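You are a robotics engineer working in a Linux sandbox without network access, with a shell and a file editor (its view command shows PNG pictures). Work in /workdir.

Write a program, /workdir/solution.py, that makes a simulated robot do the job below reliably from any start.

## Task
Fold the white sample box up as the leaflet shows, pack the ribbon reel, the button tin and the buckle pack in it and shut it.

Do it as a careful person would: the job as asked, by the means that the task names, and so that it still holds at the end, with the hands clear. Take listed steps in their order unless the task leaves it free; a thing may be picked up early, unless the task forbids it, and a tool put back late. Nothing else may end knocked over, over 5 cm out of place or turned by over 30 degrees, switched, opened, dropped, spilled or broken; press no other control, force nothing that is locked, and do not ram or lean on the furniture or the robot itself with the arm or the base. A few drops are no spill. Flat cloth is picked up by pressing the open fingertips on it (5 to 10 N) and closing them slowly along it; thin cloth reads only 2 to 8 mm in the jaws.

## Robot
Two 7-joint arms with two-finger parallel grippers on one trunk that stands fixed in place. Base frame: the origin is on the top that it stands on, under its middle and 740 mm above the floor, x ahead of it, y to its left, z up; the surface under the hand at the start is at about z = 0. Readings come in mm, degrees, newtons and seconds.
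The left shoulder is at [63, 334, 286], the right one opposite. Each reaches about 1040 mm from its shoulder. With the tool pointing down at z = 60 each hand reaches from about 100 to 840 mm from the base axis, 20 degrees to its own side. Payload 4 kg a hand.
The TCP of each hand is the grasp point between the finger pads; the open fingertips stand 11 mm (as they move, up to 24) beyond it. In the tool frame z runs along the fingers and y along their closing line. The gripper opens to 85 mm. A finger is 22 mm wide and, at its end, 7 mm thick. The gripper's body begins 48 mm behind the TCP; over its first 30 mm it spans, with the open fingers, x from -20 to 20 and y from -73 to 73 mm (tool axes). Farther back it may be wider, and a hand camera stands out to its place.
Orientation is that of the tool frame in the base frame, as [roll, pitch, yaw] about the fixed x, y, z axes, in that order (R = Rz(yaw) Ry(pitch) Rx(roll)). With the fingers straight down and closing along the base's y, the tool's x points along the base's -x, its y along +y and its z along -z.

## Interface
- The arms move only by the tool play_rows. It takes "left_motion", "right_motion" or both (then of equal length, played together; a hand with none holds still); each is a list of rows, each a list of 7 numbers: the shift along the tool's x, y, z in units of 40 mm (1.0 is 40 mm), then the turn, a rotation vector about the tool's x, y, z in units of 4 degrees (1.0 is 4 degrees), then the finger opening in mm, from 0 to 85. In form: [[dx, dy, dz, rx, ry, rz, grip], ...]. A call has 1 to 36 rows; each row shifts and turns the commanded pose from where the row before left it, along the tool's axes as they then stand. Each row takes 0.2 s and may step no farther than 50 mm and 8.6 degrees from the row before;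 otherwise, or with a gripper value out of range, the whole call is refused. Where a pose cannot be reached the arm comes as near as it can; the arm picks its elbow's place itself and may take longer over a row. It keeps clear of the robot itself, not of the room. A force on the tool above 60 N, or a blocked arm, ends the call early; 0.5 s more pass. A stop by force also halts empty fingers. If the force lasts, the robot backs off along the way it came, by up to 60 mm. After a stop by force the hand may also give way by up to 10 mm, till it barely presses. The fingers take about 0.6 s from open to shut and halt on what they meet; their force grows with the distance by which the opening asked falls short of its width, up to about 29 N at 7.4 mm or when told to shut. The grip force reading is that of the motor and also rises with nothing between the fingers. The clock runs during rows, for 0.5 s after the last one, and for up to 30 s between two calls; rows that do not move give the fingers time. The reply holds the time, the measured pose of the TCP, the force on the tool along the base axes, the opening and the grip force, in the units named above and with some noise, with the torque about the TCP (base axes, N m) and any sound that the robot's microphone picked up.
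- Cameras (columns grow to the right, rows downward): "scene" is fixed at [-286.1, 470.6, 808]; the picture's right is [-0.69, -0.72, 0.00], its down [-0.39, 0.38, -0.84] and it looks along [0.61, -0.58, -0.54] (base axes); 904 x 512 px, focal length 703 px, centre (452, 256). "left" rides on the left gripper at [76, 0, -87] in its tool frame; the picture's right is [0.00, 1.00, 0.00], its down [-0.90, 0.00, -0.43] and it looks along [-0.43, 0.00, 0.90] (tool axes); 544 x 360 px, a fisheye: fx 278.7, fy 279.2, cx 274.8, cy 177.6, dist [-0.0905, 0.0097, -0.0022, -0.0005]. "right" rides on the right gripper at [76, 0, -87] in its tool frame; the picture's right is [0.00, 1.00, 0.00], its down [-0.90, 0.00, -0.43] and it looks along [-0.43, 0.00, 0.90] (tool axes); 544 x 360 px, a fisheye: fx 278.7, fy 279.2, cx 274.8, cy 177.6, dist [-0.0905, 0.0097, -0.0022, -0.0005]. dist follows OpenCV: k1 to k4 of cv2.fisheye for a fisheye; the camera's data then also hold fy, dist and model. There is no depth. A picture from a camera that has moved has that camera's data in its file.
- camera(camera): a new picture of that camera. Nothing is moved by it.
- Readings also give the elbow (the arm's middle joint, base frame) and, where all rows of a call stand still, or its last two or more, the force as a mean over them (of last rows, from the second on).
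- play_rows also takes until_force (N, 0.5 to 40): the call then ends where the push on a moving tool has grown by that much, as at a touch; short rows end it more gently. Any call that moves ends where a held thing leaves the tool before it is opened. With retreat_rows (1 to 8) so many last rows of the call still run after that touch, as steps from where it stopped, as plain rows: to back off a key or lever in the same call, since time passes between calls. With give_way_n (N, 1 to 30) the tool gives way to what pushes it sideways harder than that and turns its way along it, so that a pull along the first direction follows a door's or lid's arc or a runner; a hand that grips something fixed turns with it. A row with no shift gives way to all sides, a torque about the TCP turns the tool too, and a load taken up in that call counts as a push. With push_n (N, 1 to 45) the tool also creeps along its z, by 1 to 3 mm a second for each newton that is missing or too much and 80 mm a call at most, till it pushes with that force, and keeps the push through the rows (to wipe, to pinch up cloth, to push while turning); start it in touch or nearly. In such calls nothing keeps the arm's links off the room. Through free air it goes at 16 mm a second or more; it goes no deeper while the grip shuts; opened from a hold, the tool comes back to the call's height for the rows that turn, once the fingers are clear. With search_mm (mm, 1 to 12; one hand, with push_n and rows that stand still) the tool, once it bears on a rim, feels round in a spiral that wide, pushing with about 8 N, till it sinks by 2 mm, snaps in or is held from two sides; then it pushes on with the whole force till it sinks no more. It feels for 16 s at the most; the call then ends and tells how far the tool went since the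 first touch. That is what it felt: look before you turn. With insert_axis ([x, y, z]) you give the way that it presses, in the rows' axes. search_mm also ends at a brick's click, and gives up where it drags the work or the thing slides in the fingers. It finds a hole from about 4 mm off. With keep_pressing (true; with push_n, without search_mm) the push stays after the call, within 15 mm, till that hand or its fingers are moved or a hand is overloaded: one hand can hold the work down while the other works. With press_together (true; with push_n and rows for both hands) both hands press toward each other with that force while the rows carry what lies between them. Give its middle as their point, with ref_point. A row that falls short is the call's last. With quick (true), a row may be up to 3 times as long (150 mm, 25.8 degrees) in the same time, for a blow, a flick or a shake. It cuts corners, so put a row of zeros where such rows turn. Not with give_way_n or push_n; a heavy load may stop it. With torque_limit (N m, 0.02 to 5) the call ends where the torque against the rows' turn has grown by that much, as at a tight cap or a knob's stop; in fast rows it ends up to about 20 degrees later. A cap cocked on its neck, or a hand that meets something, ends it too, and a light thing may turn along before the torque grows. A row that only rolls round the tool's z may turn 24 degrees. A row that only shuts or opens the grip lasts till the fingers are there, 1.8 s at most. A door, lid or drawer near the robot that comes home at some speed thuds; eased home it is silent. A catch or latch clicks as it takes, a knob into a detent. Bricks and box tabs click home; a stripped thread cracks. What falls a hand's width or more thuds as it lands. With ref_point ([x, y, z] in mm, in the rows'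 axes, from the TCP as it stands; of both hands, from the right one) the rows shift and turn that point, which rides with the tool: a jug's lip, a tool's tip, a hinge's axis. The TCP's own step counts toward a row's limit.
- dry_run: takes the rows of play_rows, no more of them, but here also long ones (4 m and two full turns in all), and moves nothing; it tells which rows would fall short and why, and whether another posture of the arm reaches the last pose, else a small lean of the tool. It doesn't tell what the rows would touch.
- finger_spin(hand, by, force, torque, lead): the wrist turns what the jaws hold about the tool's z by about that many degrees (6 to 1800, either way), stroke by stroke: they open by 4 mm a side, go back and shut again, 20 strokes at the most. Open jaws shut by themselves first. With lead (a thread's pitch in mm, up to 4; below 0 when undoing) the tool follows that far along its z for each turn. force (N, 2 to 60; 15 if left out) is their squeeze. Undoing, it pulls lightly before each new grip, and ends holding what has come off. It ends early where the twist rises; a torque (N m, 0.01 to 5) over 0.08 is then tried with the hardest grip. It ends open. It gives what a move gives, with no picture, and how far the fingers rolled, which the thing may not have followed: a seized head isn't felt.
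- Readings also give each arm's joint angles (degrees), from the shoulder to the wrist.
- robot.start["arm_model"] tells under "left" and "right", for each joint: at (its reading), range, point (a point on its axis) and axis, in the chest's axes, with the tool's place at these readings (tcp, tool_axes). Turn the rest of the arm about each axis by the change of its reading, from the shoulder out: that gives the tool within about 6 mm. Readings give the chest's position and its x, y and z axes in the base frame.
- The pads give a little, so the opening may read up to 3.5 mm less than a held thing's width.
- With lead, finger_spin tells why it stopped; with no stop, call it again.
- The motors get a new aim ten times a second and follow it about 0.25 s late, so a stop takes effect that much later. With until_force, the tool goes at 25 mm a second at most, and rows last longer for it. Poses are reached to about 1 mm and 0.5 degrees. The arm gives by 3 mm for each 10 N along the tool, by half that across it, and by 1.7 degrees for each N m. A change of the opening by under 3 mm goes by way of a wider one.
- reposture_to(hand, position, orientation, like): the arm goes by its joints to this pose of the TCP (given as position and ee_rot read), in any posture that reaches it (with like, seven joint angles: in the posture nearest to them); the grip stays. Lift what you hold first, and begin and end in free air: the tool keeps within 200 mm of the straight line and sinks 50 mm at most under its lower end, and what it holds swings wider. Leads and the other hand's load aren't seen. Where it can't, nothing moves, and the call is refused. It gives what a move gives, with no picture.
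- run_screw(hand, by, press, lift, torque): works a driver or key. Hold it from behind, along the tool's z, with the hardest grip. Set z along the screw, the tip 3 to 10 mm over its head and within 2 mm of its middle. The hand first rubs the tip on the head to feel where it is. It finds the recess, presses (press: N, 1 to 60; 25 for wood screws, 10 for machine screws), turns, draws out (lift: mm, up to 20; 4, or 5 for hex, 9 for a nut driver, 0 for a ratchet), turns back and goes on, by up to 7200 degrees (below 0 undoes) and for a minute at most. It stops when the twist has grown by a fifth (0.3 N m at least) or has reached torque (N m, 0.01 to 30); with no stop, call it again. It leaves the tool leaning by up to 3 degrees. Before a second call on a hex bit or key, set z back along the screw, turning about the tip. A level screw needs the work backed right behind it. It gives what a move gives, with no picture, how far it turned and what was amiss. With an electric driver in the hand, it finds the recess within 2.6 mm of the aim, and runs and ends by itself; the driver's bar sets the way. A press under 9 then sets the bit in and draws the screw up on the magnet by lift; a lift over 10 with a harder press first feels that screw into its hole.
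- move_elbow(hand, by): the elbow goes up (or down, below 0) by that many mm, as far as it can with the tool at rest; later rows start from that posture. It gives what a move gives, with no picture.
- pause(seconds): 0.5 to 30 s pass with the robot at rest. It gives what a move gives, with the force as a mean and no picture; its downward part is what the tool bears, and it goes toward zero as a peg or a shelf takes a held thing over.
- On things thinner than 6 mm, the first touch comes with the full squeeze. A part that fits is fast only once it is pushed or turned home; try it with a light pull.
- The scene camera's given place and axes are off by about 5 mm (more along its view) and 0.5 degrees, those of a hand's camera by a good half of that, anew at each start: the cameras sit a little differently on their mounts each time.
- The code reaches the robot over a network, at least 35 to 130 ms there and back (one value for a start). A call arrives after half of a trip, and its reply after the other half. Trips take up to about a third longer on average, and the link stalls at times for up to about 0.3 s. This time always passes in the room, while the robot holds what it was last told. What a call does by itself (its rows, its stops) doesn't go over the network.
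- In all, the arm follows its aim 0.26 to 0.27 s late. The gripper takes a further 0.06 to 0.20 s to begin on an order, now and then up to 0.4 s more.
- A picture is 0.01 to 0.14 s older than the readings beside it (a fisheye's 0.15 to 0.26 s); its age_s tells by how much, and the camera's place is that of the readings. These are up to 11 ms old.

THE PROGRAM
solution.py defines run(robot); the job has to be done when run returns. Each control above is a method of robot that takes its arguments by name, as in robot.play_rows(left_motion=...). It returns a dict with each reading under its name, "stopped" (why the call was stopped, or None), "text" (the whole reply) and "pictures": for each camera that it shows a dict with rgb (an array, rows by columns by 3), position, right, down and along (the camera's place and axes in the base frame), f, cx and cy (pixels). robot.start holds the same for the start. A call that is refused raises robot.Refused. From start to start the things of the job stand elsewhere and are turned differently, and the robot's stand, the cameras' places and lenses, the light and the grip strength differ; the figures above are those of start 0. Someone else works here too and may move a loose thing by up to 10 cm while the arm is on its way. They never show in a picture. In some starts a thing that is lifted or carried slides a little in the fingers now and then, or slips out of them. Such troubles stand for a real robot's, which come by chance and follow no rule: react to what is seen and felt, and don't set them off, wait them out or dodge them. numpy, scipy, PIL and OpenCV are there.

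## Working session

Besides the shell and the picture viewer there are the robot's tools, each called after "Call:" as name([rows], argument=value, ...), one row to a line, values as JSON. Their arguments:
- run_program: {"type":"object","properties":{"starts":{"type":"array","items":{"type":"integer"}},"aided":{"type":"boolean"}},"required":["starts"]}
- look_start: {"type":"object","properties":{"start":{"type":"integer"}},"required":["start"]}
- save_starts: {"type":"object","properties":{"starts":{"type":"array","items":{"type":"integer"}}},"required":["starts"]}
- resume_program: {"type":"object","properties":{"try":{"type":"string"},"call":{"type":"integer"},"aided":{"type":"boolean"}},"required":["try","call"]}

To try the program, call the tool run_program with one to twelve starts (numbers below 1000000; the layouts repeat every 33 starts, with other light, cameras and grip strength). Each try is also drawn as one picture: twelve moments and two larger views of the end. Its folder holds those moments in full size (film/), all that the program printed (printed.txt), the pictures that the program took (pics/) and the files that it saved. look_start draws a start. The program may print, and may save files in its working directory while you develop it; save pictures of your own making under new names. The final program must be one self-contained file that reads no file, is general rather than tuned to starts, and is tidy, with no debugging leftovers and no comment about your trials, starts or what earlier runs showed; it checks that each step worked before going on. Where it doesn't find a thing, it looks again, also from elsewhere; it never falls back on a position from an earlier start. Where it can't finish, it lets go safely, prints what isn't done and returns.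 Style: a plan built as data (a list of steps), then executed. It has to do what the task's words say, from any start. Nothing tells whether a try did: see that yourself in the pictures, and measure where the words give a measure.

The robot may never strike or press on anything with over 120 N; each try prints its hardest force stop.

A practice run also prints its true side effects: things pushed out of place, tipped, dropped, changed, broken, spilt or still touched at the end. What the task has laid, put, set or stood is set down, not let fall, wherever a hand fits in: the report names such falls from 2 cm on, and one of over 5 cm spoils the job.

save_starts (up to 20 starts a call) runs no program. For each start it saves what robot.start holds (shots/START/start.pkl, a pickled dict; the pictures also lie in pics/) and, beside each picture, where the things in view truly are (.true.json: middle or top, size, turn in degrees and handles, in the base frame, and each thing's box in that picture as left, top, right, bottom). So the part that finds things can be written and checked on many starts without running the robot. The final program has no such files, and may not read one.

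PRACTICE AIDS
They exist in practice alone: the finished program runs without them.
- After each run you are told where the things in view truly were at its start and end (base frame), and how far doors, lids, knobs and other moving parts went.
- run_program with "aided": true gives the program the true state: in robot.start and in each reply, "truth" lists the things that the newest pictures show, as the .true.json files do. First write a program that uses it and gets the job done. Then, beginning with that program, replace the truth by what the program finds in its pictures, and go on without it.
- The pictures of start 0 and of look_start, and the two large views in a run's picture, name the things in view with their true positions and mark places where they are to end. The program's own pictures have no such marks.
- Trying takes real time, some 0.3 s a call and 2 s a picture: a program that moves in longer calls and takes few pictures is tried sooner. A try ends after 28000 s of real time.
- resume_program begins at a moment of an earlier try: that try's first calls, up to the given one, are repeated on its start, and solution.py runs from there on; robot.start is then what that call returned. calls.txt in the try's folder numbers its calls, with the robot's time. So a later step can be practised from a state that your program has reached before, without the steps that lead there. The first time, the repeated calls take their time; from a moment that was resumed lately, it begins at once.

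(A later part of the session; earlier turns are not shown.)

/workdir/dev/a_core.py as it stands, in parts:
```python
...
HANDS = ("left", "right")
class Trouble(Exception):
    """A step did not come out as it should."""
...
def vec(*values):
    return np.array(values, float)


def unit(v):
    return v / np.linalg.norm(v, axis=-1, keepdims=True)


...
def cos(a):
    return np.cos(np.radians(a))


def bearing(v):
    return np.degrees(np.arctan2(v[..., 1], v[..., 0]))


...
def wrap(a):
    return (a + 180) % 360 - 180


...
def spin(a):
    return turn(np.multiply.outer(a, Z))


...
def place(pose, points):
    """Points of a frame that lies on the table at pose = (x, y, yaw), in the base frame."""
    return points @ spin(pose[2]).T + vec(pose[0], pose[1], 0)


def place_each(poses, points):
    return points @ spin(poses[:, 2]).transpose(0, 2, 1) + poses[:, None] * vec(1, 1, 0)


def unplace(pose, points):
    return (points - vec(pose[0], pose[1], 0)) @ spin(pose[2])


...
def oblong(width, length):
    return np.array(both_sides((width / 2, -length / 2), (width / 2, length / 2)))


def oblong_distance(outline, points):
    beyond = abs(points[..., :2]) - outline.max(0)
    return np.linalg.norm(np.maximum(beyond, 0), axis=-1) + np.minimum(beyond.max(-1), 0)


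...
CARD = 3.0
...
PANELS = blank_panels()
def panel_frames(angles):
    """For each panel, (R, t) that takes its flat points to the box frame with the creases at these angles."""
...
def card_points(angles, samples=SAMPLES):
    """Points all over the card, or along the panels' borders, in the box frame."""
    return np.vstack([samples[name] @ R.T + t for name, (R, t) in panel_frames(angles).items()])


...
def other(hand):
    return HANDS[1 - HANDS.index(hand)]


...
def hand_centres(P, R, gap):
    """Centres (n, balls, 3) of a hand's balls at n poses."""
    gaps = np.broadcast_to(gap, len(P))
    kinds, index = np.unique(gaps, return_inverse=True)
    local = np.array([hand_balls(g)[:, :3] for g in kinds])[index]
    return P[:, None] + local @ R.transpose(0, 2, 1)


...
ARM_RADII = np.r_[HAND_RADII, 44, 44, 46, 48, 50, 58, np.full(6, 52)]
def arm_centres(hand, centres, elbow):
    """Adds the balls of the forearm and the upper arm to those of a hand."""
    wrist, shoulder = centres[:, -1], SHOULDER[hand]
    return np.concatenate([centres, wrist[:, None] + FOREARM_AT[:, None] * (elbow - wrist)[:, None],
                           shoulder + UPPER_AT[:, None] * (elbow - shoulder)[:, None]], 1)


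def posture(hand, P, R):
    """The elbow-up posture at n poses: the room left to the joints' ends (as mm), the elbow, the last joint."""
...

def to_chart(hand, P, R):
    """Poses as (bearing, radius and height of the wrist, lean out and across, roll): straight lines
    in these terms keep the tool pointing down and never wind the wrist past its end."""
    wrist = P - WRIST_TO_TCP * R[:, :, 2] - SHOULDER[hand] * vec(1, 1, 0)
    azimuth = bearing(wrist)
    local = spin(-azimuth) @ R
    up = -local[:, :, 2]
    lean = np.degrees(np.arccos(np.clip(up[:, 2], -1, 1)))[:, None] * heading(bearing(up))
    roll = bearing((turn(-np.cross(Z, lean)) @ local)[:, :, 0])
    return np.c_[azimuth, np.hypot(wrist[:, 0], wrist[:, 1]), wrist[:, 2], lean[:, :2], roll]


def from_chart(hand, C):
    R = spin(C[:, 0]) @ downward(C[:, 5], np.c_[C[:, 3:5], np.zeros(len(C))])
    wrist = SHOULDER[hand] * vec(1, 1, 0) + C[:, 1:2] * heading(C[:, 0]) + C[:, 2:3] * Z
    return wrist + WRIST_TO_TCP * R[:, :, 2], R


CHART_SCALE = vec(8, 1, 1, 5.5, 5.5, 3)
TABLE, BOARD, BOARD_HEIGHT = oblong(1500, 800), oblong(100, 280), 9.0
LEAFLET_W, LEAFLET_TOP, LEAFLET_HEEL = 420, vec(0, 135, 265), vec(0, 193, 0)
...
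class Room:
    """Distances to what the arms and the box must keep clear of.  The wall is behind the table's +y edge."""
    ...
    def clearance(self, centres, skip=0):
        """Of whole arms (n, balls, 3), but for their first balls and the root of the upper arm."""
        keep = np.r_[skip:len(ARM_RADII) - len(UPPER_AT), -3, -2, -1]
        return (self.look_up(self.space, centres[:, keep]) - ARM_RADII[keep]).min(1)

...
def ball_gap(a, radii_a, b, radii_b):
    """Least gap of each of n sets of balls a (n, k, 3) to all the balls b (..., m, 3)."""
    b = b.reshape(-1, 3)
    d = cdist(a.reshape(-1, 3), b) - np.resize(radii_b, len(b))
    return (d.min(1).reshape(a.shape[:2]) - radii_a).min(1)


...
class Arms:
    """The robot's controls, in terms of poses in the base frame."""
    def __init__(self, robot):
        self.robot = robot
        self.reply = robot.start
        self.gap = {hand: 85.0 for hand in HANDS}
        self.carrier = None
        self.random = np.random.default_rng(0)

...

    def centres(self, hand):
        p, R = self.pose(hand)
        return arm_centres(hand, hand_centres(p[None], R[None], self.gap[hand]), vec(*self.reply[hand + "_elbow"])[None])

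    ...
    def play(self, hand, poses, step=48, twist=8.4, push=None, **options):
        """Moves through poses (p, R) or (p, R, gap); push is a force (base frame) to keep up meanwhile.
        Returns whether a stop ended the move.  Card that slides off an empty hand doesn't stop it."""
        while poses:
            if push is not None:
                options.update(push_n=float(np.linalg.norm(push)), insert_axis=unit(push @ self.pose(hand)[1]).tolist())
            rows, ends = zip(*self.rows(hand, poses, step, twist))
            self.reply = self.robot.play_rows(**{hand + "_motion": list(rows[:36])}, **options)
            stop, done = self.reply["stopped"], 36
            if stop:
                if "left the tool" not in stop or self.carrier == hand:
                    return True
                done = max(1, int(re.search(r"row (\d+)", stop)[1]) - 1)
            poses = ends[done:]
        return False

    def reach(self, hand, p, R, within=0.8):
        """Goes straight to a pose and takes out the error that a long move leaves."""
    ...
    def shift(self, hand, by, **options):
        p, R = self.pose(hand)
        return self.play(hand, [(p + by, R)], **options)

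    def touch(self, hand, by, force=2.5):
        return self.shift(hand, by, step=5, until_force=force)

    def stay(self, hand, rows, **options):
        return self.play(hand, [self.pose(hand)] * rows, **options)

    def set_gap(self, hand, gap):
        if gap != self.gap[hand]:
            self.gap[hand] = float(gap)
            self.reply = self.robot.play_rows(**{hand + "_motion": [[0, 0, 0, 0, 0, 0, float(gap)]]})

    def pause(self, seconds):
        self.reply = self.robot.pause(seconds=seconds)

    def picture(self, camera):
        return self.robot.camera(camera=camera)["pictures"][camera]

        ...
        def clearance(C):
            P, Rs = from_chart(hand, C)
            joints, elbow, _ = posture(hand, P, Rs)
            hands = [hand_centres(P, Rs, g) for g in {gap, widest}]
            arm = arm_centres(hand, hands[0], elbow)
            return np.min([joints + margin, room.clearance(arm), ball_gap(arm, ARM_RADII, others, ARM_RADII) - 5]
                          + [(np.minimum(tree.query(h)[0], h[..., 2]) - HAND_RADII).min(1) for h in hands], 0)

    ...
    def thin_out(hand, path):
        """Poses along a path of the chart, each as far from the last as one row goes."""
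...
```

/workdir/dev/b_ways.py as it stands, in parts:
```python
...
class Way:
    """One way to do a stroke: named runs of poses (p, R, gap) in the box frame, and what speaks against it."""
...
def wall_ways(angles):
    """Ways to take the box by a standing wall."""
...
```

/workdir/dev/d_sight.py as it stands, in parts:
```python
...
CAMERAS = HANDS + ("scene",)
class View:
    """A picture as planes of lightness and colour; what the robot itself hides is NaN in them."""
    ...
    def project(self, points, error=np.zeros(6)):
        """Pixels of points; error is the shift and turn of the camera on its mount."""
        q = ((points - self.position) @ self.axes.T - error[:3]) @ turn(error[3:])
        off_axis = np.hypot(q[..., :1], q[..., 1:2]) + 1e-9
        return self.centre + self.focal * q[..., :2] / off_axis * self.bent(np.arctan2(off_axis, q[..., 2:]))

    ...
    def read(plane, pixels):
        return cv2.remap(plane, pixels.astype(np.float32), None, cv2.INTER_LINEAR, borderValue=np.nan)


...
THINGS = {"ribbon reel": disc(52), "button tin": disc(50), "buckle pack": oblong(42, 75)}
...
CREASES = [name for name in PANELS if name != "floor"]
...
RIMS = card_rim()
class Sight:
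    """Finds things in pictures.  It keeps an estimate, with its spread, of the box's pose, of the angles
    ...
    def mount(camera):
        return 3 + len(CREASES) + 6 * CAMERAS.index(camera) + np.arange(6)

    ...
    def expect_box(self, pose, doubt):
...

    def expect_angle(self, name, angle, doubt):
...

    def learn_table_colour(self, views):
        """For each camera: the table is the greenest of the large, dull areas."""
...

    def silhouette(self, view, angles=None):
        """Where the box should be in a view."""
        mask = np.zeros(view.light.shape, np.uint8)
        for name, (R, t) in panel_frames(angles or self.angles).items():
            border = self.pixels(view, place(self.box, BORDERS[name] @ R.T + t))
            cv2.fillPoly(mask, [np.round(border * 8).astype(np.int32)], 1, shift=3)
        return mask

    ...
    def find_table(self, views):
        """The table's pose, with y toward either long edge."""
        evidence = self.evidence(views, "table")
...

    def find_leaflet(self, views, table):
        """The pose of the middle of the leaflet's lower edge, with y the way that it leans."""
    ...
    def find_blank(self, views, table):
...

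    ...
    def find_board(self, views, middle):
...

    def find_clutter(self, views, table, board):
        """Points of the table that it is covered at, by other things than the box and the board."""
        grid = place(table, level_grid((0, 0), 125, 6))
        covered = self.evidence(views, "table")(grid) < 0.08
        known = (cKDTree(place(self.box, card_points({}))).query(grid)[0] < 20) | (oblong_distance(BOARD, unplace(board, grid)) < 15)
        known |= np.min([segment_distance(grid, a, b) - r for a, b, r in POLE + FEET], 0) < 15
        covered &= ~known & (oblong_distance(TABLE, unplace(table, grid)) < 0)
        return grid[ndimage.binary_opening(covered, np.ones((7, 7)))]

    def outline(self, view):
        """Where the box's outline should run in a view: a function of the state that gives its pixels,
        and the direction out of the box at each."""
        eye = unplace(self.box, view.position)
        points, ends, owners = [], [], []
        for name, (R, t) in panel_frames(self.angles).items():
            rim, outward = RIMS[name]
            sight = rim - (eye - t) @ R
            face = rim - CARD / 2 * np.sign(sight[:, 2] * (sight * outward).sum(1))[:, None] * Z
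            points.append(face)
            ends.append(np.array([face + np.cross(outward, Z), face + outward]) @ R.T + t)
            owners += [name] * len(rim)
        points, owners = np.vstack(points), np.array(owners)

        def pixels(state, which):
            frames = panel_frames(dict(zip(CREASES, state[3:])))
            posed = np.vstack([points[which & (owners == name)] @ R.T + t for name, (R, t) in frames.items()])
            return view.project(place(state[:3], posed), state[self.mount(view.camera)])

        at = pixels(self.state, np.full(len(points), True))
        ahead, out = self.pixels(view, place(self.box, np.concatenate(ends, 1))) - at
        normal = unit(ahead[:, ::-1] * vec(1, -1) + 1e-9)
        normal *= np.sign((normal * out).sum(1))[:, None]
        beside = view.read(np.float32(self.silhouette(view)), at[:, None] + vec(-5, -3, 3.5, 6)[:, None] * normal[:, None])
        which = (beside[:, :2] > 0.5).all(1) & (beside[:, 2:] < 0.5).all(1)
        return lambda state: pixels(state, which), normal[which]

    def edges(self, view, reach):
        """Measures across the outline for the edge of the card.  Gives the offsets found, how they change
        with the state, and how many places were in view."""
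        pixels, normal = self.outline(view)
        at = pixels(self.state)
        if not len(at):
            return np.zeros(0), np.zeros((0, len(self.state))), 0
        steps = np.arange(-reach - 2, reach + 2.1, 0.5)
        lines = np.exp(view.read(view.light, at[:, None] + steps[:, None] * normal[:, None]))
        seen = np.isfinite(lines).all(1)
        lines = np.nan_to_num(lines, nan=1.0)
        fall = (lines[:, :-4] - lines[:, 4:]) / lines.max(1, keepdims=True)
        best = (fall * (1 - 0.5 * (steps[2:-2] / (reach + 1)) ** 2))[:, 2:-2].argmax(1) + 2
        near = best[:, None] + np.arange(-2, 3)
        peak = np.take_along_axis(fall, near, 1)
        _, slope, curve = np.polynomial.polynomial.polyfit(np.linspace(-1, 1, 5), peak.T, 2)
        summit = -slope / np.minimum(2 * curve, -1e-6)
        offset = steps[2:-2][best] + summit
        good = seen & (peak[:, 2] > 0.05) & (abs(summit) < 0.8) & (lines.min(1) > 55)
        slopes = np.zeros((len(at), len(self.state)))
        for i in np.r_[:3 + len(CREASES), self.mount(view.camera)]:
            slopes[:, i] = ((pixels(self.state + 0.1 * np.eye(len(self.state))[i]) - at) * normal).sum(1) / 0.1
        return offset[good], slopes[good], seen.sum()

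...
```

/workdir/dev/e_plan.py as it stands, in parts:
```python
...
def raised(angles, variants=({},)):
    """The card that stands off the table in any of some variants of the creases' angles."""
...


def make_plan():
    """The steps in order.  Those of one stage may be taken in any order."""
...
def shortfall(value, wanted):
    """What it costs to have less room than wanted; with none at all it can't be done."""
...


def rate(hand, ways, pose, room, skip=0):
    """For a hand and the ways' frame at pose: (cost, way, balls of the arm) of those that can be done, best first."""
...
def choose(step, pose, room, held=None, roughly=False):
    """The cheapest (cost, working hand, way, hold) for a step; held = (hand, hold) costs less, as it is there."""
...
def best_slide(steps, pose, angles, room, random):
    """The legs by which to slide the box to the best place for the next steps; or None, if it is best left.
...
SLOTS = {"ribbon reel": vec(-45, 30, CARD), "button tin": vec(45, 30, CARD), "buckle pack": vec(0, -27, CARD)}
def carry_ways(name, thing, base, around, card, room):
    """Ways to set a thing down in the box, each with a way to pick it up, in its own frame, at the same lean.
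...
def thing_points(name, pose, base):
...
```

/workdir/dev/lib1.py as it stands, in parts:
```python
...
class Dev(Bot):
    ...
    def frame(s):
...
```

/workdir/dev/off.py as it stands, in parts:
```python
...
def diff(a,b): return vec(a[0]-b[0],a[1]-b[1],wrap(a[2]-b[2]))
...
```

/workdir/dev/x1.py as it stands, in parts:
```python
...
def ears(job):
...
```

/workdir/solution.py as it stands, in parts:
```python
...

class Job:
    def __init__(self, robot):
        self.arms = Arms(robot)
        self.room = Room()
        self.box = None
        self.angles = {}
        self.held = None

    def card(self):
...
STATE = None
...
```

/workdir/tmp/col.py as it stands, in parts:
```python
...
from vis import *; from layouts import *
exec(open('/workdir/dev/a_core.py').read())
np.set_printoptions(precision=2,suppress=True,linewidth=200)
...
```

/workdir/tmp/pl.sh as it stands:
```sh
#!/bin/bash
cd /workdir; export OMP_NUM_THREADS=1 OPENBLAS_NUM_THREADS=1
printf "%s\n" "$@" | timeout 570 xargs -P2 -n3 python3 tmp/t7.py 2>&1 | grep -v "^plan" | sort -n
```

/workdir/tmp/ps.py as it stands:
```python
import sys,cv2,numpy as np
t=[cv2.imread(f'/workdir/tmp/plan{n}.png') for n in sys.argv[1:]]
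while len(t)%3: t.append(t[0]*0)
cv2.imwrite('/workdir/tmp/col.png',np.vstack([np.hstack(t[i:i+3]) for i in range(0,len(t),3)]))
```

```bash
cd /workdir && sed -i 's/^SLOTS = .*/SLOTS = {"ribbon reel": vec(-44, -9, CARD), "button tin": vec(44, -9, CARD), "buckle pack": vec(0, 40, CARD)}/' dev/e_plan.py && sed -i 's/for a,b,c in .*/for a,b,c in ((44,-9,40),):/' tmp/q.py && python3 tmp/q.py && tmp/pl.sh 22 2 16 0 && python3 tmp/ps.py 2 3 5 9 10 14 16 22 31
```

```text
slots 44 -9 40
  0 reel 12(4) 7(5) -5(5) 7(5) 12(5) 7(4) -5(4) 7(4)  pack 16(1)/12(0) 2(16)/12(1) 27(4)/12(0)
  -18 reel 12(4) -2(5) -5(5) 15(7) 12(5) 16(4) -5(4) -1(4)  pack 16(5)/11(0) 27(5)/11(1) -5(20)/14(0)
  18 reel 12(4) 16(5) -5(5) -1(5) 12(5) -2(4) -5(4) 15(6)  pack 16(5)/12(2) -21(13)/14(1) 21(16)/11(0)
  -34 reel 7(6) -10(5) -6(5) 3(7) 10(7) 5(21) -24(20) -11(4)  pack 7(5)/7(2) 20(15)/8(3) -24(18)/16(0)
  34 reel -3(16) -2(16) -24(20) -11(5) 7(7) -10(4) -6(4) -2(16)  pack 7(5)/8(2) -24(18)/16(1) -11(16)/8(2)
0 49s rs1 >>R9 ls1 lfe1 rbe1 rfe1 lbe1 f1 f1 rw1 lw1 l0 b0 rr2 bt2 bp0 l1
2 19s rs3 >>L6 ls1 rbe1 lfe1 rfe1 >>R34L5 lbe2 f4 f1 rw1 >>L4 lw2 l1 b0 rr2 bt2 bp2 l1
16 17s rs5 >>R9 ls1 rbe1 lfe1 rfe1 >>L31L18 lbe1 >>L4 f4 rw2 f2 lw3 l1 b0 rr2 bt2 bp2 l2
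22 15s ls5 >>R25 rs4 rfe1 lbe4 lfe4 >>L29 rbe1 f2 lw2 f2 rw3 l0 b1 rr0 bt0 bp2 l1
```

View /workdir/tmp/col.png

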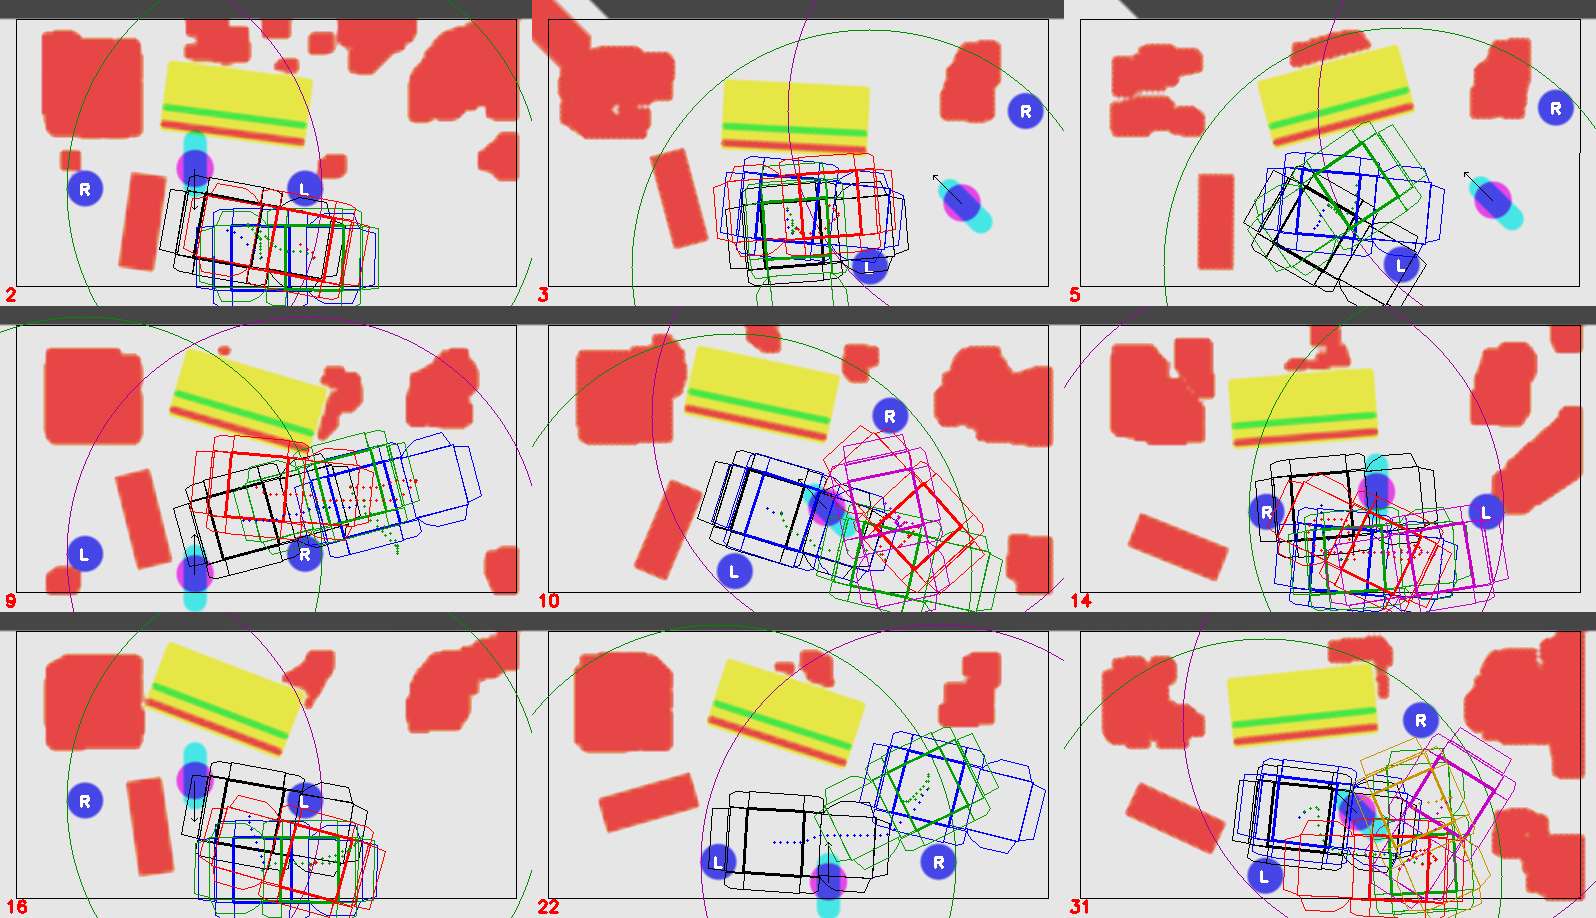

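```bash
cd /workdir && python3 - <<'E'
p='dev/d_sight.py'; s=open(p).read()
a=s.index("    def outline(self, view):"); b=s.index("        steps = np.arange(-reach - 2")
s=s[:a]+'''    def outline(self, view):
        """Where the box's outline should run in a view: a function of the state that gives its points in
        the box frame, and the direction out of the box at each, in the picture."""
        eye = unplace(self.box, view.position)
        faces, ends, owners = [], [], []
        for name, (R, t) in panel_frames(self.angles).items():
            rim, outward = RIMS[name]
            sight = rim - (eye - t) @ R
            face = rim - CARD / 2 * np.sign(sight[:, 2] * (sight * outward).sum(1))[:, None] * Z
            faces.append(face)
            ends.append(np.array([face, face + np.cross(outward, Z), face + outward]) @ R.T + t)
            owners += [name] * len(rim)
        at, ahead, out = self.pixels(view, place(self.box, np.concatenate(ends, 1)))
        normal = unit((ahead - at)[:, ::-1] * vec(1, -1) + 1e-9)
        normal *= np.sign((normal * (out - at)).sum(1))[:, None]
        beside = view.read(np.float32(self.silhouette(view)), at[:, None] + vec(-5, -3, 3.5, 6)[:, None] * normal[:, None])
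        which = (beside[:, :2] > 0.5).all(1) & (beside[:, 2:] < 0.5).all(1)
        faces, owners = np.vstack(faces)[which], np.array(owners)[which]

        def points(state):
            return np.vstack([faces[owners == name] @ R.T + t for name, (R, t) in panel_frames(dict(zip(CREASES, state[3:]))).items()])
        return points, normal[which]

    def search(self, views, span):
        """Moves the estimate, by up to span, to where the outline best parts card from table."""
        planes = [self.plane(view, "card") for view in views]
        for step in (span / 12, span / 40):
            offsets = np.mgrid[-12:13, -12:13, -6:7].reshape(3, -1).T * vec(step, step, step / 3)
            poses, score = self.box + offsets, np.zeros(len(offsets))
            for view, plane in zip(views, planes):
                points, normal = self.outline(view)
                if len(normal):
                    at = self.pixels(view, place_each(poses, points(self.state)[::3]))
                    across = (2 + 0.6 * step) * normal[::3]
                    score += np.nansum(view.read(plane, at - across) - view.read(plane, at + across), 1)
            self.expect_box(poses[score.argmax()], 1.5 * step)

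    def favours(self, views, angles, rather_than):
        """From -1 to 1: how much better one set of angles than another explains the views."""
        votes = []
        for view in views:
            sign = self.silhouette(view, angles).astype(int) - self.silhouette(view, rather_than)
            clear = cv2.erode(np.uint8(sign != 0), np.ones((5, 5), np.uint8)) > view.hidden
            votes.append((sign * self.plane(view, "card"))[clear])
        votes = np.concatenate(votes)
        return votes.sum() / (len(votes) + 200)

    def edges(self, view, reach):
        """Measures across the outline for the edge of the card.  Gives the offsets found, how they change
        with the state, and how many places were in view."""
        points, normal = self.outline(view)
        if not len(normal):
            return np.zeros(0), np.zeros((0, len(self.state))), 0

        def pixels(state):
            return view.project(place(state[:3], points(state)), state[self.mount(view.camera)])
        at = pixels(self.state)
'''+s[b:]
s=s.replace("panel_frames(angles or self.angles)","panel_frames({**self.angles, **dict(angles)})").replace("def silhouette(self, view, angles=None):","def silhouette(self, view, angles=()):")
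s=s.replace('"""Where the box should be in a view."""','"""Where the box should be in a view, with some of its creases at other angles."""')
open(p,'w').write(s)
E
cat > dev/f_job.py <<'E'


# ---------------------------------------------------------------- the job

class Moved(Exception):
    """Something is not where it was; the step has to be thought over."""


def posed(frame, run, by=np.zeros(3)):
    """Poses of a frame that lies on the table, in the base frame."""
    return [(place(frame, p) + by, spin(frame[2]) @ R, gap) for p, R, gap in run]


class Job:
    def __init__(self, robot):
        self.arms, self.sight, self.room = Arms(robot), Sight(), None
        self.angles, self.loose, self.packed = {}, {}, {}
        self.held, self.placed = None, False

    @property
    def box(self):
        return self.sight.box

    def run_of(self, way, *names, by=np.zeros(3)):
        return posed(self.box, [pose for name in names for pose in way.runs[name]], by)

    def toward(self, direction):
        return spin(self.box[2]) @ direction

    def obstacles(self, but=None):
        """Points of the card and of the trimmings that lie about."""
        return np.vstack([place(self.box, card_points(self.angles))]
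                         + [thing_points(name, *where) for name, where in self.loose.items() if name != but])

    # ------------------------------------------------------------ looking

    def views(self, cameras=CAMERAS):
        time.sleep(0.4)
        return [View(camera, self.arms.picture(camera), self.arms.balls()) for camera in cameras]

    def look_round(self, radius, height, rolls):
        """Views from high up, all round each hand."""
        arms, views = self.arms, []
        for hand in HANDS:
            here = arms.chart(hand)
            up = np.r_[here[:2], max(here[2], 690), here[3:]]
            arms.play(hand, arms.thin_out(hand, [here, up, vec(here[0], radius, height, 0, 0, here[5])]))
        for hand in HANDS:
            for roll in rolls if arms.chart(hand)[5] < 0 else rolls[::-1]:
                arms.play(hand, arms.thin_out(hand, [arms.chart(hand), np.r_[arms.chart(hand)[:5], roll]]))
                views += self.views([hand])
        return views + self.views(["scene"])

    def survey(self):
        """Finds the table and what is on it."""
        sight, views = self.sight, []
        for look in ((380, 750, (-120, 0, 120)), (420, 690, (-160, -60, 60, 160))):
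            views += self.look_round(*look)
            sight.learn_table_colour(views)
            table, table_score = sight.find_table(views)
            blank, blank_score = sight.find_blank(views, table)
            sight.expect_box(blank, 10)
            sight.fit(views)
            leaflet, leaflet_score = sight.find_leaflet(views, table)
            things = {name: sight.find_thing(views, name, table, 750, BOARD_HEIGHT) for name in THINGS}
            if table_score > 0.25 and min(blank_score, leaflet_score) > 0.6 and min(s for _, s in things.values()) > 0.35:
                break
        else:
            raise Trouble("the box, the leaflet or a trimming is not to be seen")
        table[2] += 180 * (cos(leaflet[2] - table[2]) < 0)
        board, _ = sight.find_board(views, np.mean([pose for pose, _ in things.values()], 0))
        self.room = Room(table, leaflet, board, sight.find_clutter(views, table, leaflet, board))
        self.loose = {name: (pose, BOARD_HEIGHT) for name, (pose, _) in things.items()}

    def fit(self, views, doubt, angles):
        """Fits the box to the views; tells whether it fits well."""
        self.sight.expect_box(self.box, doubt)
        for name, angle in {**self.angles, **angles}.items():
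            self.sight.expect_angle(name, angle, 12 if angle < 0 else 4)
        share, count = self.sight.fit(views)
        return share > 0.5 and count > 40

    def locate(self, doubt=4, angles={}):
        """Measures where the box is from where the hands are, and gives the views."""
        before, views = self.box, self.views()
        if not self.fit(views, doubt, angles):
            self.sight.expect_box(before, doubt)
            self.sight.search(views, 120 if not self.held else 30)
            if not self.fit(views, 5, angles):
                self.sight.expect_box(before, doubt)
                raise Trouble("the box is not to be seen as it should be")
        return views

    def confirm(self, doubt=4):
        """Looks at the box once more before a hand goes down to it."""
        before = self.box
        self.locate(doubt)
        if np.linalg.norm((self.box - before) * vec(1, 1, 4)) > 18:
            raise Moved

    def check(self, step, undone):
        """Looks whether the card stands as the step should leave it, and not at the undone angles."""
        before, views = self.box, self.views()
        if self.sight.favours(views, step.result, undone) < -0.15:
            raise Trouble(f"the {step.name} has not stayed where it should")
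        if not self.fit(views, 4, step.result):
            self.sight.expect_box(before, 4)

    def overview(self, middle):
        """Views of a place from both hands, held high over it as far as they get there."""
        self.let_go()
        views = []
        for hand in HANDS:
            self.park(hand, facing=middle)
            views += self.views([hand])
        return views + self.views(["scene"])

    def find_box(self):
        for _ in range(2):
            views = self.overview(self.box)
            before = self.box
            if self.fit(views, 8, {}):
                return
            self.sight.expect_box(before, 8)
            self.sight.search(views, 120)
            if self.fit(views, 5, {}):
                return
        self.sight.expect_box(before, 8)

    def find_thing(self, name, views, span):
        """Measures anew where a trimming lies, on the board or beside it; tells whether it was seen."""
        pose, base = self.loose[name]
        for _ in range(2):
            pose, score = self.sight.find_thing(views, name, pose, span, base)
            assumed, base = base, self.ground_at(pose)
            if score < 0.35 or base == assumed:
                break
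        if score >= 0.35:
            self.loose[name] = pose, base
        return score >= 0.35

    def ground_at(self, pose):
        point = pose * vec(1, 1, 0)
        if oblong_distance(BOARD, unplace(self.room.board, point)) < 0:
            return BOARD_HEIGHT
        return CARD if oblong_distance(PANELS["floor"][3], unplace(self.box, point)) < 0 else 0.0

    # ------------------------------------------------------------ getting about

    def go(self, hand, p, R, gap, margin=22):
        """Brings a hand to a pose through free air."""
        arms = self.arms
        route = arms.route(hand, p, R, gap, self.room, self.obstacles(arms.carried), margin)
        if route is None and not (self.held and self.held[0] != hand):
            self.park(other(hand), arm_balls(hand, [(p, R, gap)]))
            route = arms.route(hand, p, R, gap, self.room, self.obstacles(arms.carried), margin)
        if route is None:
            raise Trouble(f"there is no free path for the {hand} hand")
        if arms.play(hand, [(*pose, gap) for pose in route]):
            raise Trouble(f"the {hand} hand was stopped on its way")
        arms.reach(hand, p, R, 3)

    def hover(self, hand, pose, up=90, margin=22):
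        """Brings a hand as far above a pose as it gets with ease, for its camera to look."""
        p, R, gap = pose
        others = self.arms.centres(other(hand))
        ways = [Way((up - h) / 25, at=[(p + h * Z, R, gap)]) for h in np.linspace(0, up, 4)]
        free = [way.start for _, way, balls in rate(hand, ways, np.zeros(3), self.room)
                if ball_gap(balls, ARM_RADII, others, ARM_RADII)[0] > 25]
        self.go(hand, *(free[0] if free else pose), margin)

    def park(self, hand, keep_off=np.zeros((0, 3)), facing=None):
        """Takes a hand up, out of the way of the other arm and of these balls, or to where it sees a place."""
        arms = self.arms
        here = arms.chart(hand)
        rolls = [np.clip(here[5], -120, 120)] if facing is None else (-135, -45, 45, 135)
        C = np.array(list(product(range(-160, 161, 10), (300, 380, 460, 540), (610, 700), [0], [0], rolls)))
        P, R = from_chart(hand, C)
        joints, elbow, _ = posture(hand, P, R)
        balls = arm_centres(hand, hand_centres(P, R, arms.gap[hand]), elbow)
        others = np.vstack([arms.centres(other(hand))[0], keep_off.reshape(-1, 3)])
        cost = (np.linalg.norm((C - here) * CHART_SCALE, axis=1) / 200 + shortfall(joints, 30)
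                + shortfall(self.room.clearance(balls) - 25, 40) + 3 * shortfall(ball_gap(balls, ARM_RADII, others, ARM_RADII) - 30, 110))
        if facing is not None:
            cost += np.linalg.norm((P - 170 * R[:, :, 0] - facing)[:, :2], axis=1) / 25 + arms.random.uniform(0, 3, len(C))
        for i in np.argsort(cost)[:8]:
            route = np.isfinite(cost[i]) and arms.route(hand, P[i], R[i], arms.gap[hand], self.room, self.obstacles())
            if route:
                arms.play(hand, route)
                return

    def make_room(self, hand, poses, also=np.zeros((0, 3))):
        """Parks the other hand if it is where this one has to go, or where the box will pass."""
        balls, others = arm_balls(hand, poses), self.arms.centres(other(hand))
        if ball_gap(others, ARM_RADII, balls, ARM_RADII)[0] < 60 or len(also) and ball_gap(others, ARM_RADII, also, [0])[0] < 40:
            self.park(other(hand), balls)

    def let_go(self):
        """The pressing hand aims well below the table, so it rises straight until it is free."""
        if self.held:
            hand, self.held = self.held[0], None
            p, R = self.arms.pose(hand)
            self.arms.shift(hand, 38 * Z)
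            self.arms.play(hand, [(p - 45 * R[:, 2], R)])

    def come_down(self, hand, way):
        """Puts the shut fingers on the card."""
        self.hover(hand, way_start(self.box, way), 60)
        self.confirm()
        above, (p, R, _) = self.run_of(way, "down")
        self.arms.play(hand, [above])
        self.arms.reach(hand, p + 12 * Z, R, 1.5)
        if not self.arms.touch(hand, -20 * Z) or abs(self.arms.pose(hand)[0][2] - p[2]) > 6:
            raise Trouble("the card is not felt where it should be")
        self.held = hand, way

    def hold(self, hand, way, force):
        """Presses the card down and keeps it so."""
        arms = self.arms
        if self.held == (hand, way):
            return
        self.let_go()
        self.make_room(hand, self.run_of(way, "down"))
        self.come_down(hand, way)
        for force in (force, 0.75 * force, 0.55 * force):
            blocked = arms.stay(hand, 4, push=-force * Z, keep_pressing=True)
            for _ in range(3):
                aside = arms.force(hand) * vec(1, 1, 0)
                if not blocked and np.linalg.norm(aside) > 2.5:
                    blocked = arms.shift(hand, 0.6 * aside, push=-force * Z, keep_pressing=True)
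            if not blocked:
                return
        raise Trouble("the box can't be held down")

    def begin(self, step, force=38):
        """Picks the hands and a way, holds the box down and brings the working hand to the way's start."""
        _, hand, way, hold = choose(step, self.box, self.room, self.held)
        self.hold(other(hand), hold, force)
        self.hover(hand, way_start(self.box, way))
        self.confirm()
        self.arms.play(hand, [way_start(self.box, way)])
        return hand, way

    # ------------------------------------------------------------ sliding the box

    def slide(self, legs):
        arms = self.arms
        self.let_go()
        for hand, grip, path in legs:
            swept = np.vstack([posed_at for posed_at in place_each(path, raised(self.angles)[::5])])
            self.make_room(hand, [posed(pose, grip.runs["down"])[k] for pose in path for k in (0, 1)], swept)
            if grip.start[2] == 0:
                self.drag(hand, grip, path)
                return
            self.hover(hand, way_start(self.box, grip))
            self.confirm()
            above, at = self.run_of(grip, "down")
            arms.reach(hand, *above[:2], 1.5)
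            if arms.play(hand, [at], until_force=5):
                raise Trouble("the fingers don't get round the wall")
            if not 0.8 < arms.close(hand) < 16:
                raise Trouble("the wall is not in the fingers")
            fading = np.clip(1 - np.arange(len(path)) / min(4, len(path) - 1), 0, 1)
            path = path + fading[:, None] * (self.box - path[0])
            for part in np.array_split(path[1:], len(path) // 12 + 1):
                poses = [(*posed(pose, grip.runs["down"])[1][:2], 0) for pose in part]
                stopped = arms.play(hand, poses)
                p, R = arms.pose(hand)
                yaw = part[-1, 2] + wrap(bearing((R @ grip.R[-1].T)[:, 0]) - part[-1, 2])
                self.sight.expect_box(p * vec(1, 1, 0) - spin(yaw) @ grip.P[-1] * vec(1, 1, 0) + yaw * Z, 5)
                if stopped or np.linalg.norm(arms.force(hand)[:2]) > 10:
                    raise Trouble("the box catches on something")
            arms.set_gap(hand, 30)
            arms.shift(hand, 60 * Z)
            self.locate(6)

    def drag(self, hand, grip, path):
        """Moves the flat blank by pressing on it; it follows the finger by about three quarters."""
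        self.come_down(hand, grip)
        self.arms.stay(hand, 3, push=-22 * Z)
        for move in np.diff(path, axis=0):
            self.arms.shift(hand, move / 0.77, step=10, push=-22 * Z)
        self.let_go()
        self.sight.expect_box(self.box + path[-1] - path[0], 10)
        self.find_box()

    def next_step(self, todo):
        """The easiest of the steps that are due; where none is easy, the box is slid to a better place."""
        for step in todo:
            if step.action == "pack" and not step.ways:
                self.plan_packing(step, todo)
        for _ in range(4):
            due = [step for step in todo if step.stage == todo[0].stage]
            costs = [choose(step, self.box, self.room, self.held)[0] + 2 * step.troubles for step in due]
            step, walls = due[int(np.argmin(costs))], bool(wall_ways(self.angles))
            cost = min(costs) - 2 * step.troubles
            if walls and not self.placed:
                cost = max(choose(later, self.box, self.room, roughly=True)[0] for later in todo)
            self.placed = walls
            if cost < (5 if walls else 8):
                return step
            legs = best_slide(todo, self.box, self.angles, self.room, self.arms.random)
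            if legs:
                self.slide(legs)
            elif np.isfinite(min(costs)):
                return step
        raise Trouble("the hands can't get at the box")

    # ------------------------------------------------------------ folding

    def lift_edge(self, hand, way, inward, force=14):
        """Presses a fingertip against a flat panel's edge and carries it up by friction."""
        arms, inward = self.arms, self.toward(inward)
        arms.reach(hand, *self.run_of(way, "near")[-1][:2])
        arms.touch(hand, -7 * Z, 2)
        arms.shift(hand, 12 * inward - 1.2 * Z, step=5)
        for _ in range(4):
            felt = arms.force(hand)
            missing = force + felt @ inward
            if missing < 2.5:
                break
            arms.shift(hand, min(missing / 2, 5) * inward + np.clip(felt[2] - 4, -3, 6) / 3.3 * Z)
        off = arms.pose(hand)[0] - self.run_of(way, "lift")[0][0]
        arms.play(hand, self.run_of(way, "lift", by=off + 1.5 * Z)[1:])
        if np.linalg.norm(arms.force(hand)) < 2.5:
            arms.shift(hand, 25 * Z - 20 * inward)
            raise Trouble("the card's edge slipped off the finger")
        self.sight.expect_box(self.box + np.clip(off @ inward - 1.5, -3, 3) * inward, 3)

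    def fold(self, step):
        """Bends a panel well past upright and keeps it there until its crease has set."""
        arms = self.arms
        hand, way = self.begin(step)
        self.lift_edge(hand, way, -PANELS[step.name][2])
        arms.play(hand, self.run_of(way, "over"))
        arms.play(hand, self.run_of(way, "over")[-1:])
        arms.pause(4)
        arms.play(hand, self.run_of(way, "away"))
        self.check(step, dict.fromkeys(step.result, 0) | {step.name: 20})

    def tuck_in(self, step):
        arms = self.arms
        hand, way = self.begin(step)
        arms.play(hand, self.run_of(way, "near", "sweep"))
        arms.pause(3)
        arms.play(hand, self.run_of(way, "away"))
        self.check(step, {step.name: -20})

    def roll_and_lock(self, step):
        """Rolls the front wall over the ears and pinches it till its tabs click into the floor."""
        arms = self.arms
        hand, way = self.begin(step)
        self.lift_edge(hand, way, Y)
        arms.play(hand, self.run_of(way, "under", "up"))
        if arms.play(hand, self.run_of(way, "over"), until_force=20):
            raise Trouble("the inner wall does not go down")
        arms.play(hand, self.run_of(way, "pinch"))
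        for _ in range(3):
            if arms.reply[hand + "_finger_gap"] > 12:
                arms.shift(hand, self.toward(vec(0, -4, 2)))
        arms.set_gap(hand, 30)
        arms.shift(hand, 60 * Z)
        arms.play(hand, self.run_of(way, "top") * 3)
        arms.touch(hand, -15 * Z, 3)
        arms.stay(hand, 8, push=-22 * Z)
        arms.shift(hand, 50 * Z)
        self.check(step, dict(front=45, top=45, inner=45))

    def swing_up(self, step):
        """Bends the lid's creases a little, so that a finger can get behind it."""
        arms = self.arms
        hand, way = self.begin(step, 22)
        arms.play(hand, self.run_of(way, "near"))
        arms.play(hand, self.run_of(way, "grip") * 2)
        if not 0.8 < arms.close(hand) < 8:
            raise Trouble("the lid's flap is not in the fingers")
        arms.play(hand, self.run_of(way, "swing"))
        arms.pause(3)
        arms.set_gap(hand, 60)
        arms.play(hand, self.run_of(way, "away"))
        self.check(step, dict(back=0, lid=0))

    def stand_up(self, step):
        """Pushes the back wall up against the ears."""
        arms = self.arms
        hand, way = self.begin(step, 20)
        arms.play(hand, self.run_of(way, "near", "up"))
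        arms.pause(3)
        arms.play(hand, self.run_of(way, "away"))
        self.check(step, dict(back=11, lid=8))

    def shut(self, step):
        """One hand pushes the lid over near its hinge; the other one bends the flap in behind the front wall."""
        arms = self.arms
        hand, way = self.begin(step, 20)
        helper, guide = self.held
        arms.play(hand, self.run_of(way, "near", "up", "over"))
        self.let_go()
        arms.play(helper, self.run_of(guide, "ready"))
        arms.play(hand, self.run_of(way, "lower"))
        arms.play(helper, self.run_of(guide, "guide"))
        for pose in self.run_of(way, "tuck"):
            arms.play(hand, [pose], until_force=10)
        arms.shift(helper, self.toward(vec(0, -50, 20)))
        for pose in self.run_of(way, "home"):
            arms.play(hand, [pose], until_force=10)
        arms.shift(hand, 40 * Z)
        self.locate(10, step.result)
        self.make_room(hand, self.run_of(way, "front"))
        p, R, _ = self.run_of(way, "front")[0]
        arms.play(hand, [(p + 40 * Z, R)])
        arms.touch(hand, -46 * Z, 2)
        proud = arms.pose(hand)[0][2] - p[2]
        arms.shift(hand, 50 * Z)
        if proud > 4:
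            raise Trouble("the lid has not gone home")

    # ------------------------------------------------------------ packing

    def plan_packing(self, step, todo):
        """The ways to pack a thing, with the box and the other things as they will be by then."""
        earlier = [s for s in todo if s.stage < step.stage]
        angles = self.angles | {name: a for s in earlier for name, a in s.result.items()}
        packed = self.packed | {s.name: np.r_[SLOTS[s.name][:2], 90] for s in earlier if s.name in SLOTS}
        card = np.vstack([raised(angles)] + [thing_points(name, pose, CARD) for name, pose in packed.items()])
        around = [thing_points(name, *where) for name, where in self.loose.items() if name != step.name and name not in packed]
        around = np.vstack([*around, place(self.box, raised(self.angles)) if not earlier else [-1000 * Z]])
        step.ways = carry_ways(step.name, *self.loose[step.name], around, card, self.room)

    def pick_up(self, hand, name, pick):
        """Gives the thing's width in the fingers."""
        arms = self.arms
        before = self.loose[name][0]
        self.make_room(hand, posed(before, pick.runs["down"]))
        self.hover(hand, way_start(before, pick), 30)
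        if not self.find_thing(name, self.views([hand]), 40):
            self.seek(name)
            raise Moved
        pose = self.loose[name][0]
        pose[2] = before[2] + (pose[2] - before[2] + 90) % 180 - 90
        if np.linalg.norm((pose - before) * vec(1, 1, 1.5)) > 15:
            raise Moved
        above, (p, R, _) = posed(pose, pick.runs["down"])
        arms.play(hand, [above])
        arms.reach(hand, p + 28 * Z, R)
        if arms.play(hand, [(p, R)], until_force=4) and arms.pose(hand)[0][2] > p[2] + 4:
            raise Trouble(f"the fingers don't get round the {name}")
        width = arms.close(hand)
        if min(abs(2 * THINGS[name].max(0) - 1.5 - width)) > 5:
            raise Trouble(f"the {name} is not in the fingers")
        arms.carried = name
        arms.shift(hand, 75 * Z, step=25)
        return width

    def seek(self, name):
        """Looks for a thing from higher up, in ever wider bounds."""
        for span in (150, 400, 800):
            if self.find_thing(name, self.overview(self.loose[name][0]), span):
                return
        raise Trouble(f"the {name} is not to be seen")

    def pack(self, step):
        arms, name = self.arms, step.name
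        self.let_go()
        _, hand, way, _ = choose(step, self.box, self.room)
        step.ways = ()
        width = self.pick_up(hand, name, way.pick)

        def still_held():
            if arms.reply[hand + "_finger_gap"] < width - 12:
                arms.carried = None
                self.loose[name] = arms.pose(hand)[0] * vec(1, 1, 0), 0.0
                self.seek(name)
                raise Trouble(f"the {name} slipped from the fingers")
        still_held()
        self.make_room(hand, self.run_of(way, "down"))
        try:
            self.hover(hand, (*way_start(self.box, way)[:2], 0.0), 30, 40)
        finally:
            still_held()
        self.locate()
        above, (p, R, gap) = self.run_of(way, "down")
        arms.play(hand, [above[:2]])
        arms.reach(hand, p + 22 * Z, R, 1.5)
        arms.touch(hand, -30 * Z, 2)
        still_held()
        arms.set_gap(hand, gap + 2)
        arms.carried = None
        arms.shift(hand, 90 * Z, step=25)
        self.loose[name] = np.r_[place(self.box, SLOTS[name])[:2], self.box[2] + 90], CARD
        if not self.find_thing(name, self.views([hand]), 60):
            self.seek(name)
        pose, base = self.loose[name]
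        if base != CARD:
            raise Trouble(f"the {name} is not in the box")
        self.packed[name] = np.r_[unplace(self.box, pose * vec(1, 1, 0))[:2], pose[2] - self.box[2]]
        del self.loose[name]

    # ------------------------------------------------------------ the whole

    def release(self):
        """Sets down what a hand carries, and takes both hands off the box."""
        arms = self.arms
        for hand in HANDS:
            if self.held and self.held[0] == hand:
                continue
            if arms.gap[hand] == 0 and arms.reply[hand + "_finger_gap"] > 0.8:
                if arms.carried:
                    arms.touch(hand, -arms.pose(hand)[0][2] * Z, 2)
                    self.loose[arms.carried] = arms.pose(hand)[0] * vec(1, 1, 0), self.ground_at(arms.pose(hand)[0])
                arms.set_gap(hand, min(arms.reply[hand + "_finger_gap"] + 20, 85))
            arms.shift(hand, np.clip(110 - arms.pose(hand)[0][2], 0, 80) * Z)
        arms.carried = None
        self.let_go()

    def work_through(self, todo):
        """Takes the steps off the list as they get done."""
        self.survey()
        setbacks = 0
        while todo:
            step = todo[0]
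            try:
                step = self.next_step(todo)
                getattr(self, step.action)(step)
                self.angles.update(step.result)
                todo.remove(step)
            except (Moved, Trouble) as trouble:
                setbacks += 1
                step.troubles += isinstance(trouble, Trouble)
                if step.troubles > 5 or setbacks > 30:
                    raise Trouble(str(trouble) or "things keep moving")
                self.release()
                self.find_box()


def run(robot):
    job, todo = Job(robot), make_plan()
    try:
        job.work_through(todo)
    except (Trouble, robot.Refused) as trouble:
        print(f"Stopped: {trouble}.  Not done: {', '.join(map(str, todo))}.")
    else:
        print("The box is folded, packed and shut.")
    if job.room:
        job.release()
        for hand in HANDS:
            job.park(hand)
E
python3 - <<'E'
p='/workdir/dev/a_core.py'; s=open(p).read()
s=s.replace("        self.carrier = None\n","        self.carried = None\n").replace('if "left the tool" not in stop or self.carrier == hand:','if "left the tool" not in stop or self.carried:')
s=s.replace('''    def centres(self, hand):
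''','''    def chart(self, hand):
        return to_chart(hand, *(part[None] for part in self.pose(hand)))[0]

    def centres(self, hand):
''')
s=s.replace('''    def pause(self, seconds):''','''    def close(self, hand):
        """Shuts the fingers and gives the width of what is between them."""
        self.gap[hand] = 0.0
        self.reply = self.robot.play_rows(**{hand + "_motion": [[0, 0, 0, 0, 0, 0, 0]]})
        return self.reply[hand + "_finger_gap"]

    def pause(self, seconds):''')
s=s.replace('''def to_chart(hand, P, R):''','''def arm_balls(hand, poses):
    """Centres of the whole arm's balls at poses (p, R, gap)."""
    P, R, gaps = (np.array(column) for column in zip(*poses))
    return arm_centres(hand, hand_centres(P, R, gaps), posture(hand, P, R)[1])


def to_chart(hand, P, R):''')
open(p,'w').write(s)
p='/workdir/dev/f_job.py'; s=open(p).read()
s=s.replace('''class Job:''','''def way_start(frame, way):
    return posed(frame, [way.start])[0]


class Job:''',1)
s=s.replace("np.vstack([posed_at for posed_at in place_each(path, raised(self.angles)[::5])])","place_each(path, raised(self.angles)[::5]).reshape(-1, 3)")
open(p,'w').write(s)
p='/workdir/dev/d_sight.py'; s=open(p).read()
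s=s.replace('''    def find_clutter(self, views, table, board):
        """Points of the table that it is covered at, by other things than the box and the board."""''','''    def find_clutter(self, views, table, leaflet, board):
        """Points of the table that it is covered at, by other things than the box, the leaflet and the board."""''')
s=s.replace('''        known |= np.min(''','''        known |= oblong_distance(oblong(LEAFLET_W, LEAFLET_HEEL[1]), unplace(leaflet, grid) - LEAFLET_HEEL / 2) < 30
        known |= np.min(''')
open(p,'w').write(s)
E
cat > dev/z_dev.py <<'E'


# ================================================================ development glue
import pickle, base64, traceback, sys
np.set_printoptions(precision=1, suppress=True, linewidth=220)
SHORT = {"front wall": "front", "wall top": "top", "inner wall": "inner", "back wall": "back", "lid flap": "flap",
         "left lid wing": "left wing", "right lid wing": "right wing", "": "box"}
LOG, LOOKS, DEV = open("log.txt", "w"), [], {}
def log(*a): print(*a, file=LOG, flush=True)
def abbr(n): return ''.join(w[0] for w in n.split()) if ' ' in n else n


class Spy:
    def __init__(self, robot, count=0):
        self.r, self.count, self.T, self.Refused, self.start, self.told, self.pics = robot, count, {}, robot.Refused, robot.start, {}, []
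        self.keep(robot.start)

    def keep(self, reply):
        self.seen = set()
        for t in reply.get("truth") or []:
            n = t["name"].replace("white sample box", "").strip()
            self.T[SHORT.get(n, n)] = t
            self.seen.add(SHORT.get(n, n))

    def true_box(self):
        b = self.T.get("box")
        return vec(*b["centre"][:2], b["yaw"]) if b else None

    def __getattr__(self, name):
        def call(**k):
            reply = getattr(self.r, name)(**k)
            self.count += 1
            self.keep(reply)
            if name == "camera":
                self.pics.append(self.count)
                return reply
            job = DEV["job"]; f = sys._getframe(1); names = []
            while f and len(names) < 3:
                if f.f_code.co_name not in ("play", "shift", "wrapped"): names.append(f.f_code.co_name)
                f = f.f_back
            s = f"  [{self.count} t{reply['clock']:.0f}] {'<'.join(names[:2])}"
            for hand in HANDS:
                if hand + "_motion" in k or name == "pause" and not (job.held and job.held[0] == hand):
                    F = vec(*reply.get(hand + "_mean force", reply[hand + "_contact_force"]))
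                    s += f" {hand[0].upper()}{unplace(job.box, vec(*reply[hand + '_position']))} F{F @ spin(job.box[2])} g{reply[hand + '_finger_gap']:.0f}"
            if job.held: s += f" H{reply[job.held[0] + '_contact_force'][2]:.0f}"
            if reply.get("heard"): s += f" HEARD {reply['heard']}"
            if reply.get("stopped"): s += " touch" if "as was asked" in reply["stopped"] else " STOP " + reply["stopped"][:110]
            for w in ("short", "could not", "can't"):
                if w in reply["text"]: i = reply["text"].index(w); s += " TEXT " + reply["text"][max(0, i - 60):i + 60].replace("\n", "|")
            ch = {n: t["now"] for n, t in self.T.items() if "now" in t and abs(t["now"] - self.told.get(n, 0)) > 2.5}
            self.told.update(ch)
            s += " | " + " ".join(f"{abbr(n)}={a:.0f}" for n, a in ch.items())
            if "box" in self.seen:
                b = self.true_box()
                if np.abs(b - self.told.get("_", 0)).max() > 2.5: s += f" box{b}"; self.told["_"] = b
                if self.T["box"]["tilt"] > 1: s += f" tilt{self.T['box']['tilt']}"
            log(s)
            return reply
        return call


def wrap_method(cls, name, before=None, after=None):
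    plain = getattr(cls, name)
    def wrapped(self, *a, **k):
        token = before(self, *a, **k) if before else None
        try:
            out = plain(self, *a, **k)
        except (Trouble, Moved) as e:
            if not getattr(e, "told", 0): e.told = 1; log(f"!! {name}: {type(e).__name__} {e}"); DEV["troubles"].append(f"{DEV['spy'].count}:{DEV.get('step')}:{str(e)[:40] or 'moved'}")
            raise
        if after: after(self, out, token, *a, **k)
        return out
    setattr(cls, name, wrapped)


def before_fit(sight, views):
    spy = DEV["spy"]
    LOOKS.append(dict(count=spy.count, calls=[v.call for v in views], cams=[v.camera for v in views], balls=[v.balls for v in views], state=sight.state.copy(), spread=sight.spread.copy(),
                      green=dict(sight.table_green), T=dict(spy.T), seen=set(spy.seen), step=DEV.get("step")))
    return sight.box
def after_fit(sight, out, old, views):
    spy = DEV["spy"]; b = spy.true_box(); s = f"  fit@{spy.count} share {out[0]:.2f} n{out[1]} moved{sight.box - old} sd{np.sqrt(np.diag(sight.spread)[:3])}"
    if b is not None and "box" in spy.seen:
        e = sight.box - b; e[2] = wrap(e[2]); s += f" ERR{e}"; DEV["err"].append(np.hypot(*e[:2]))
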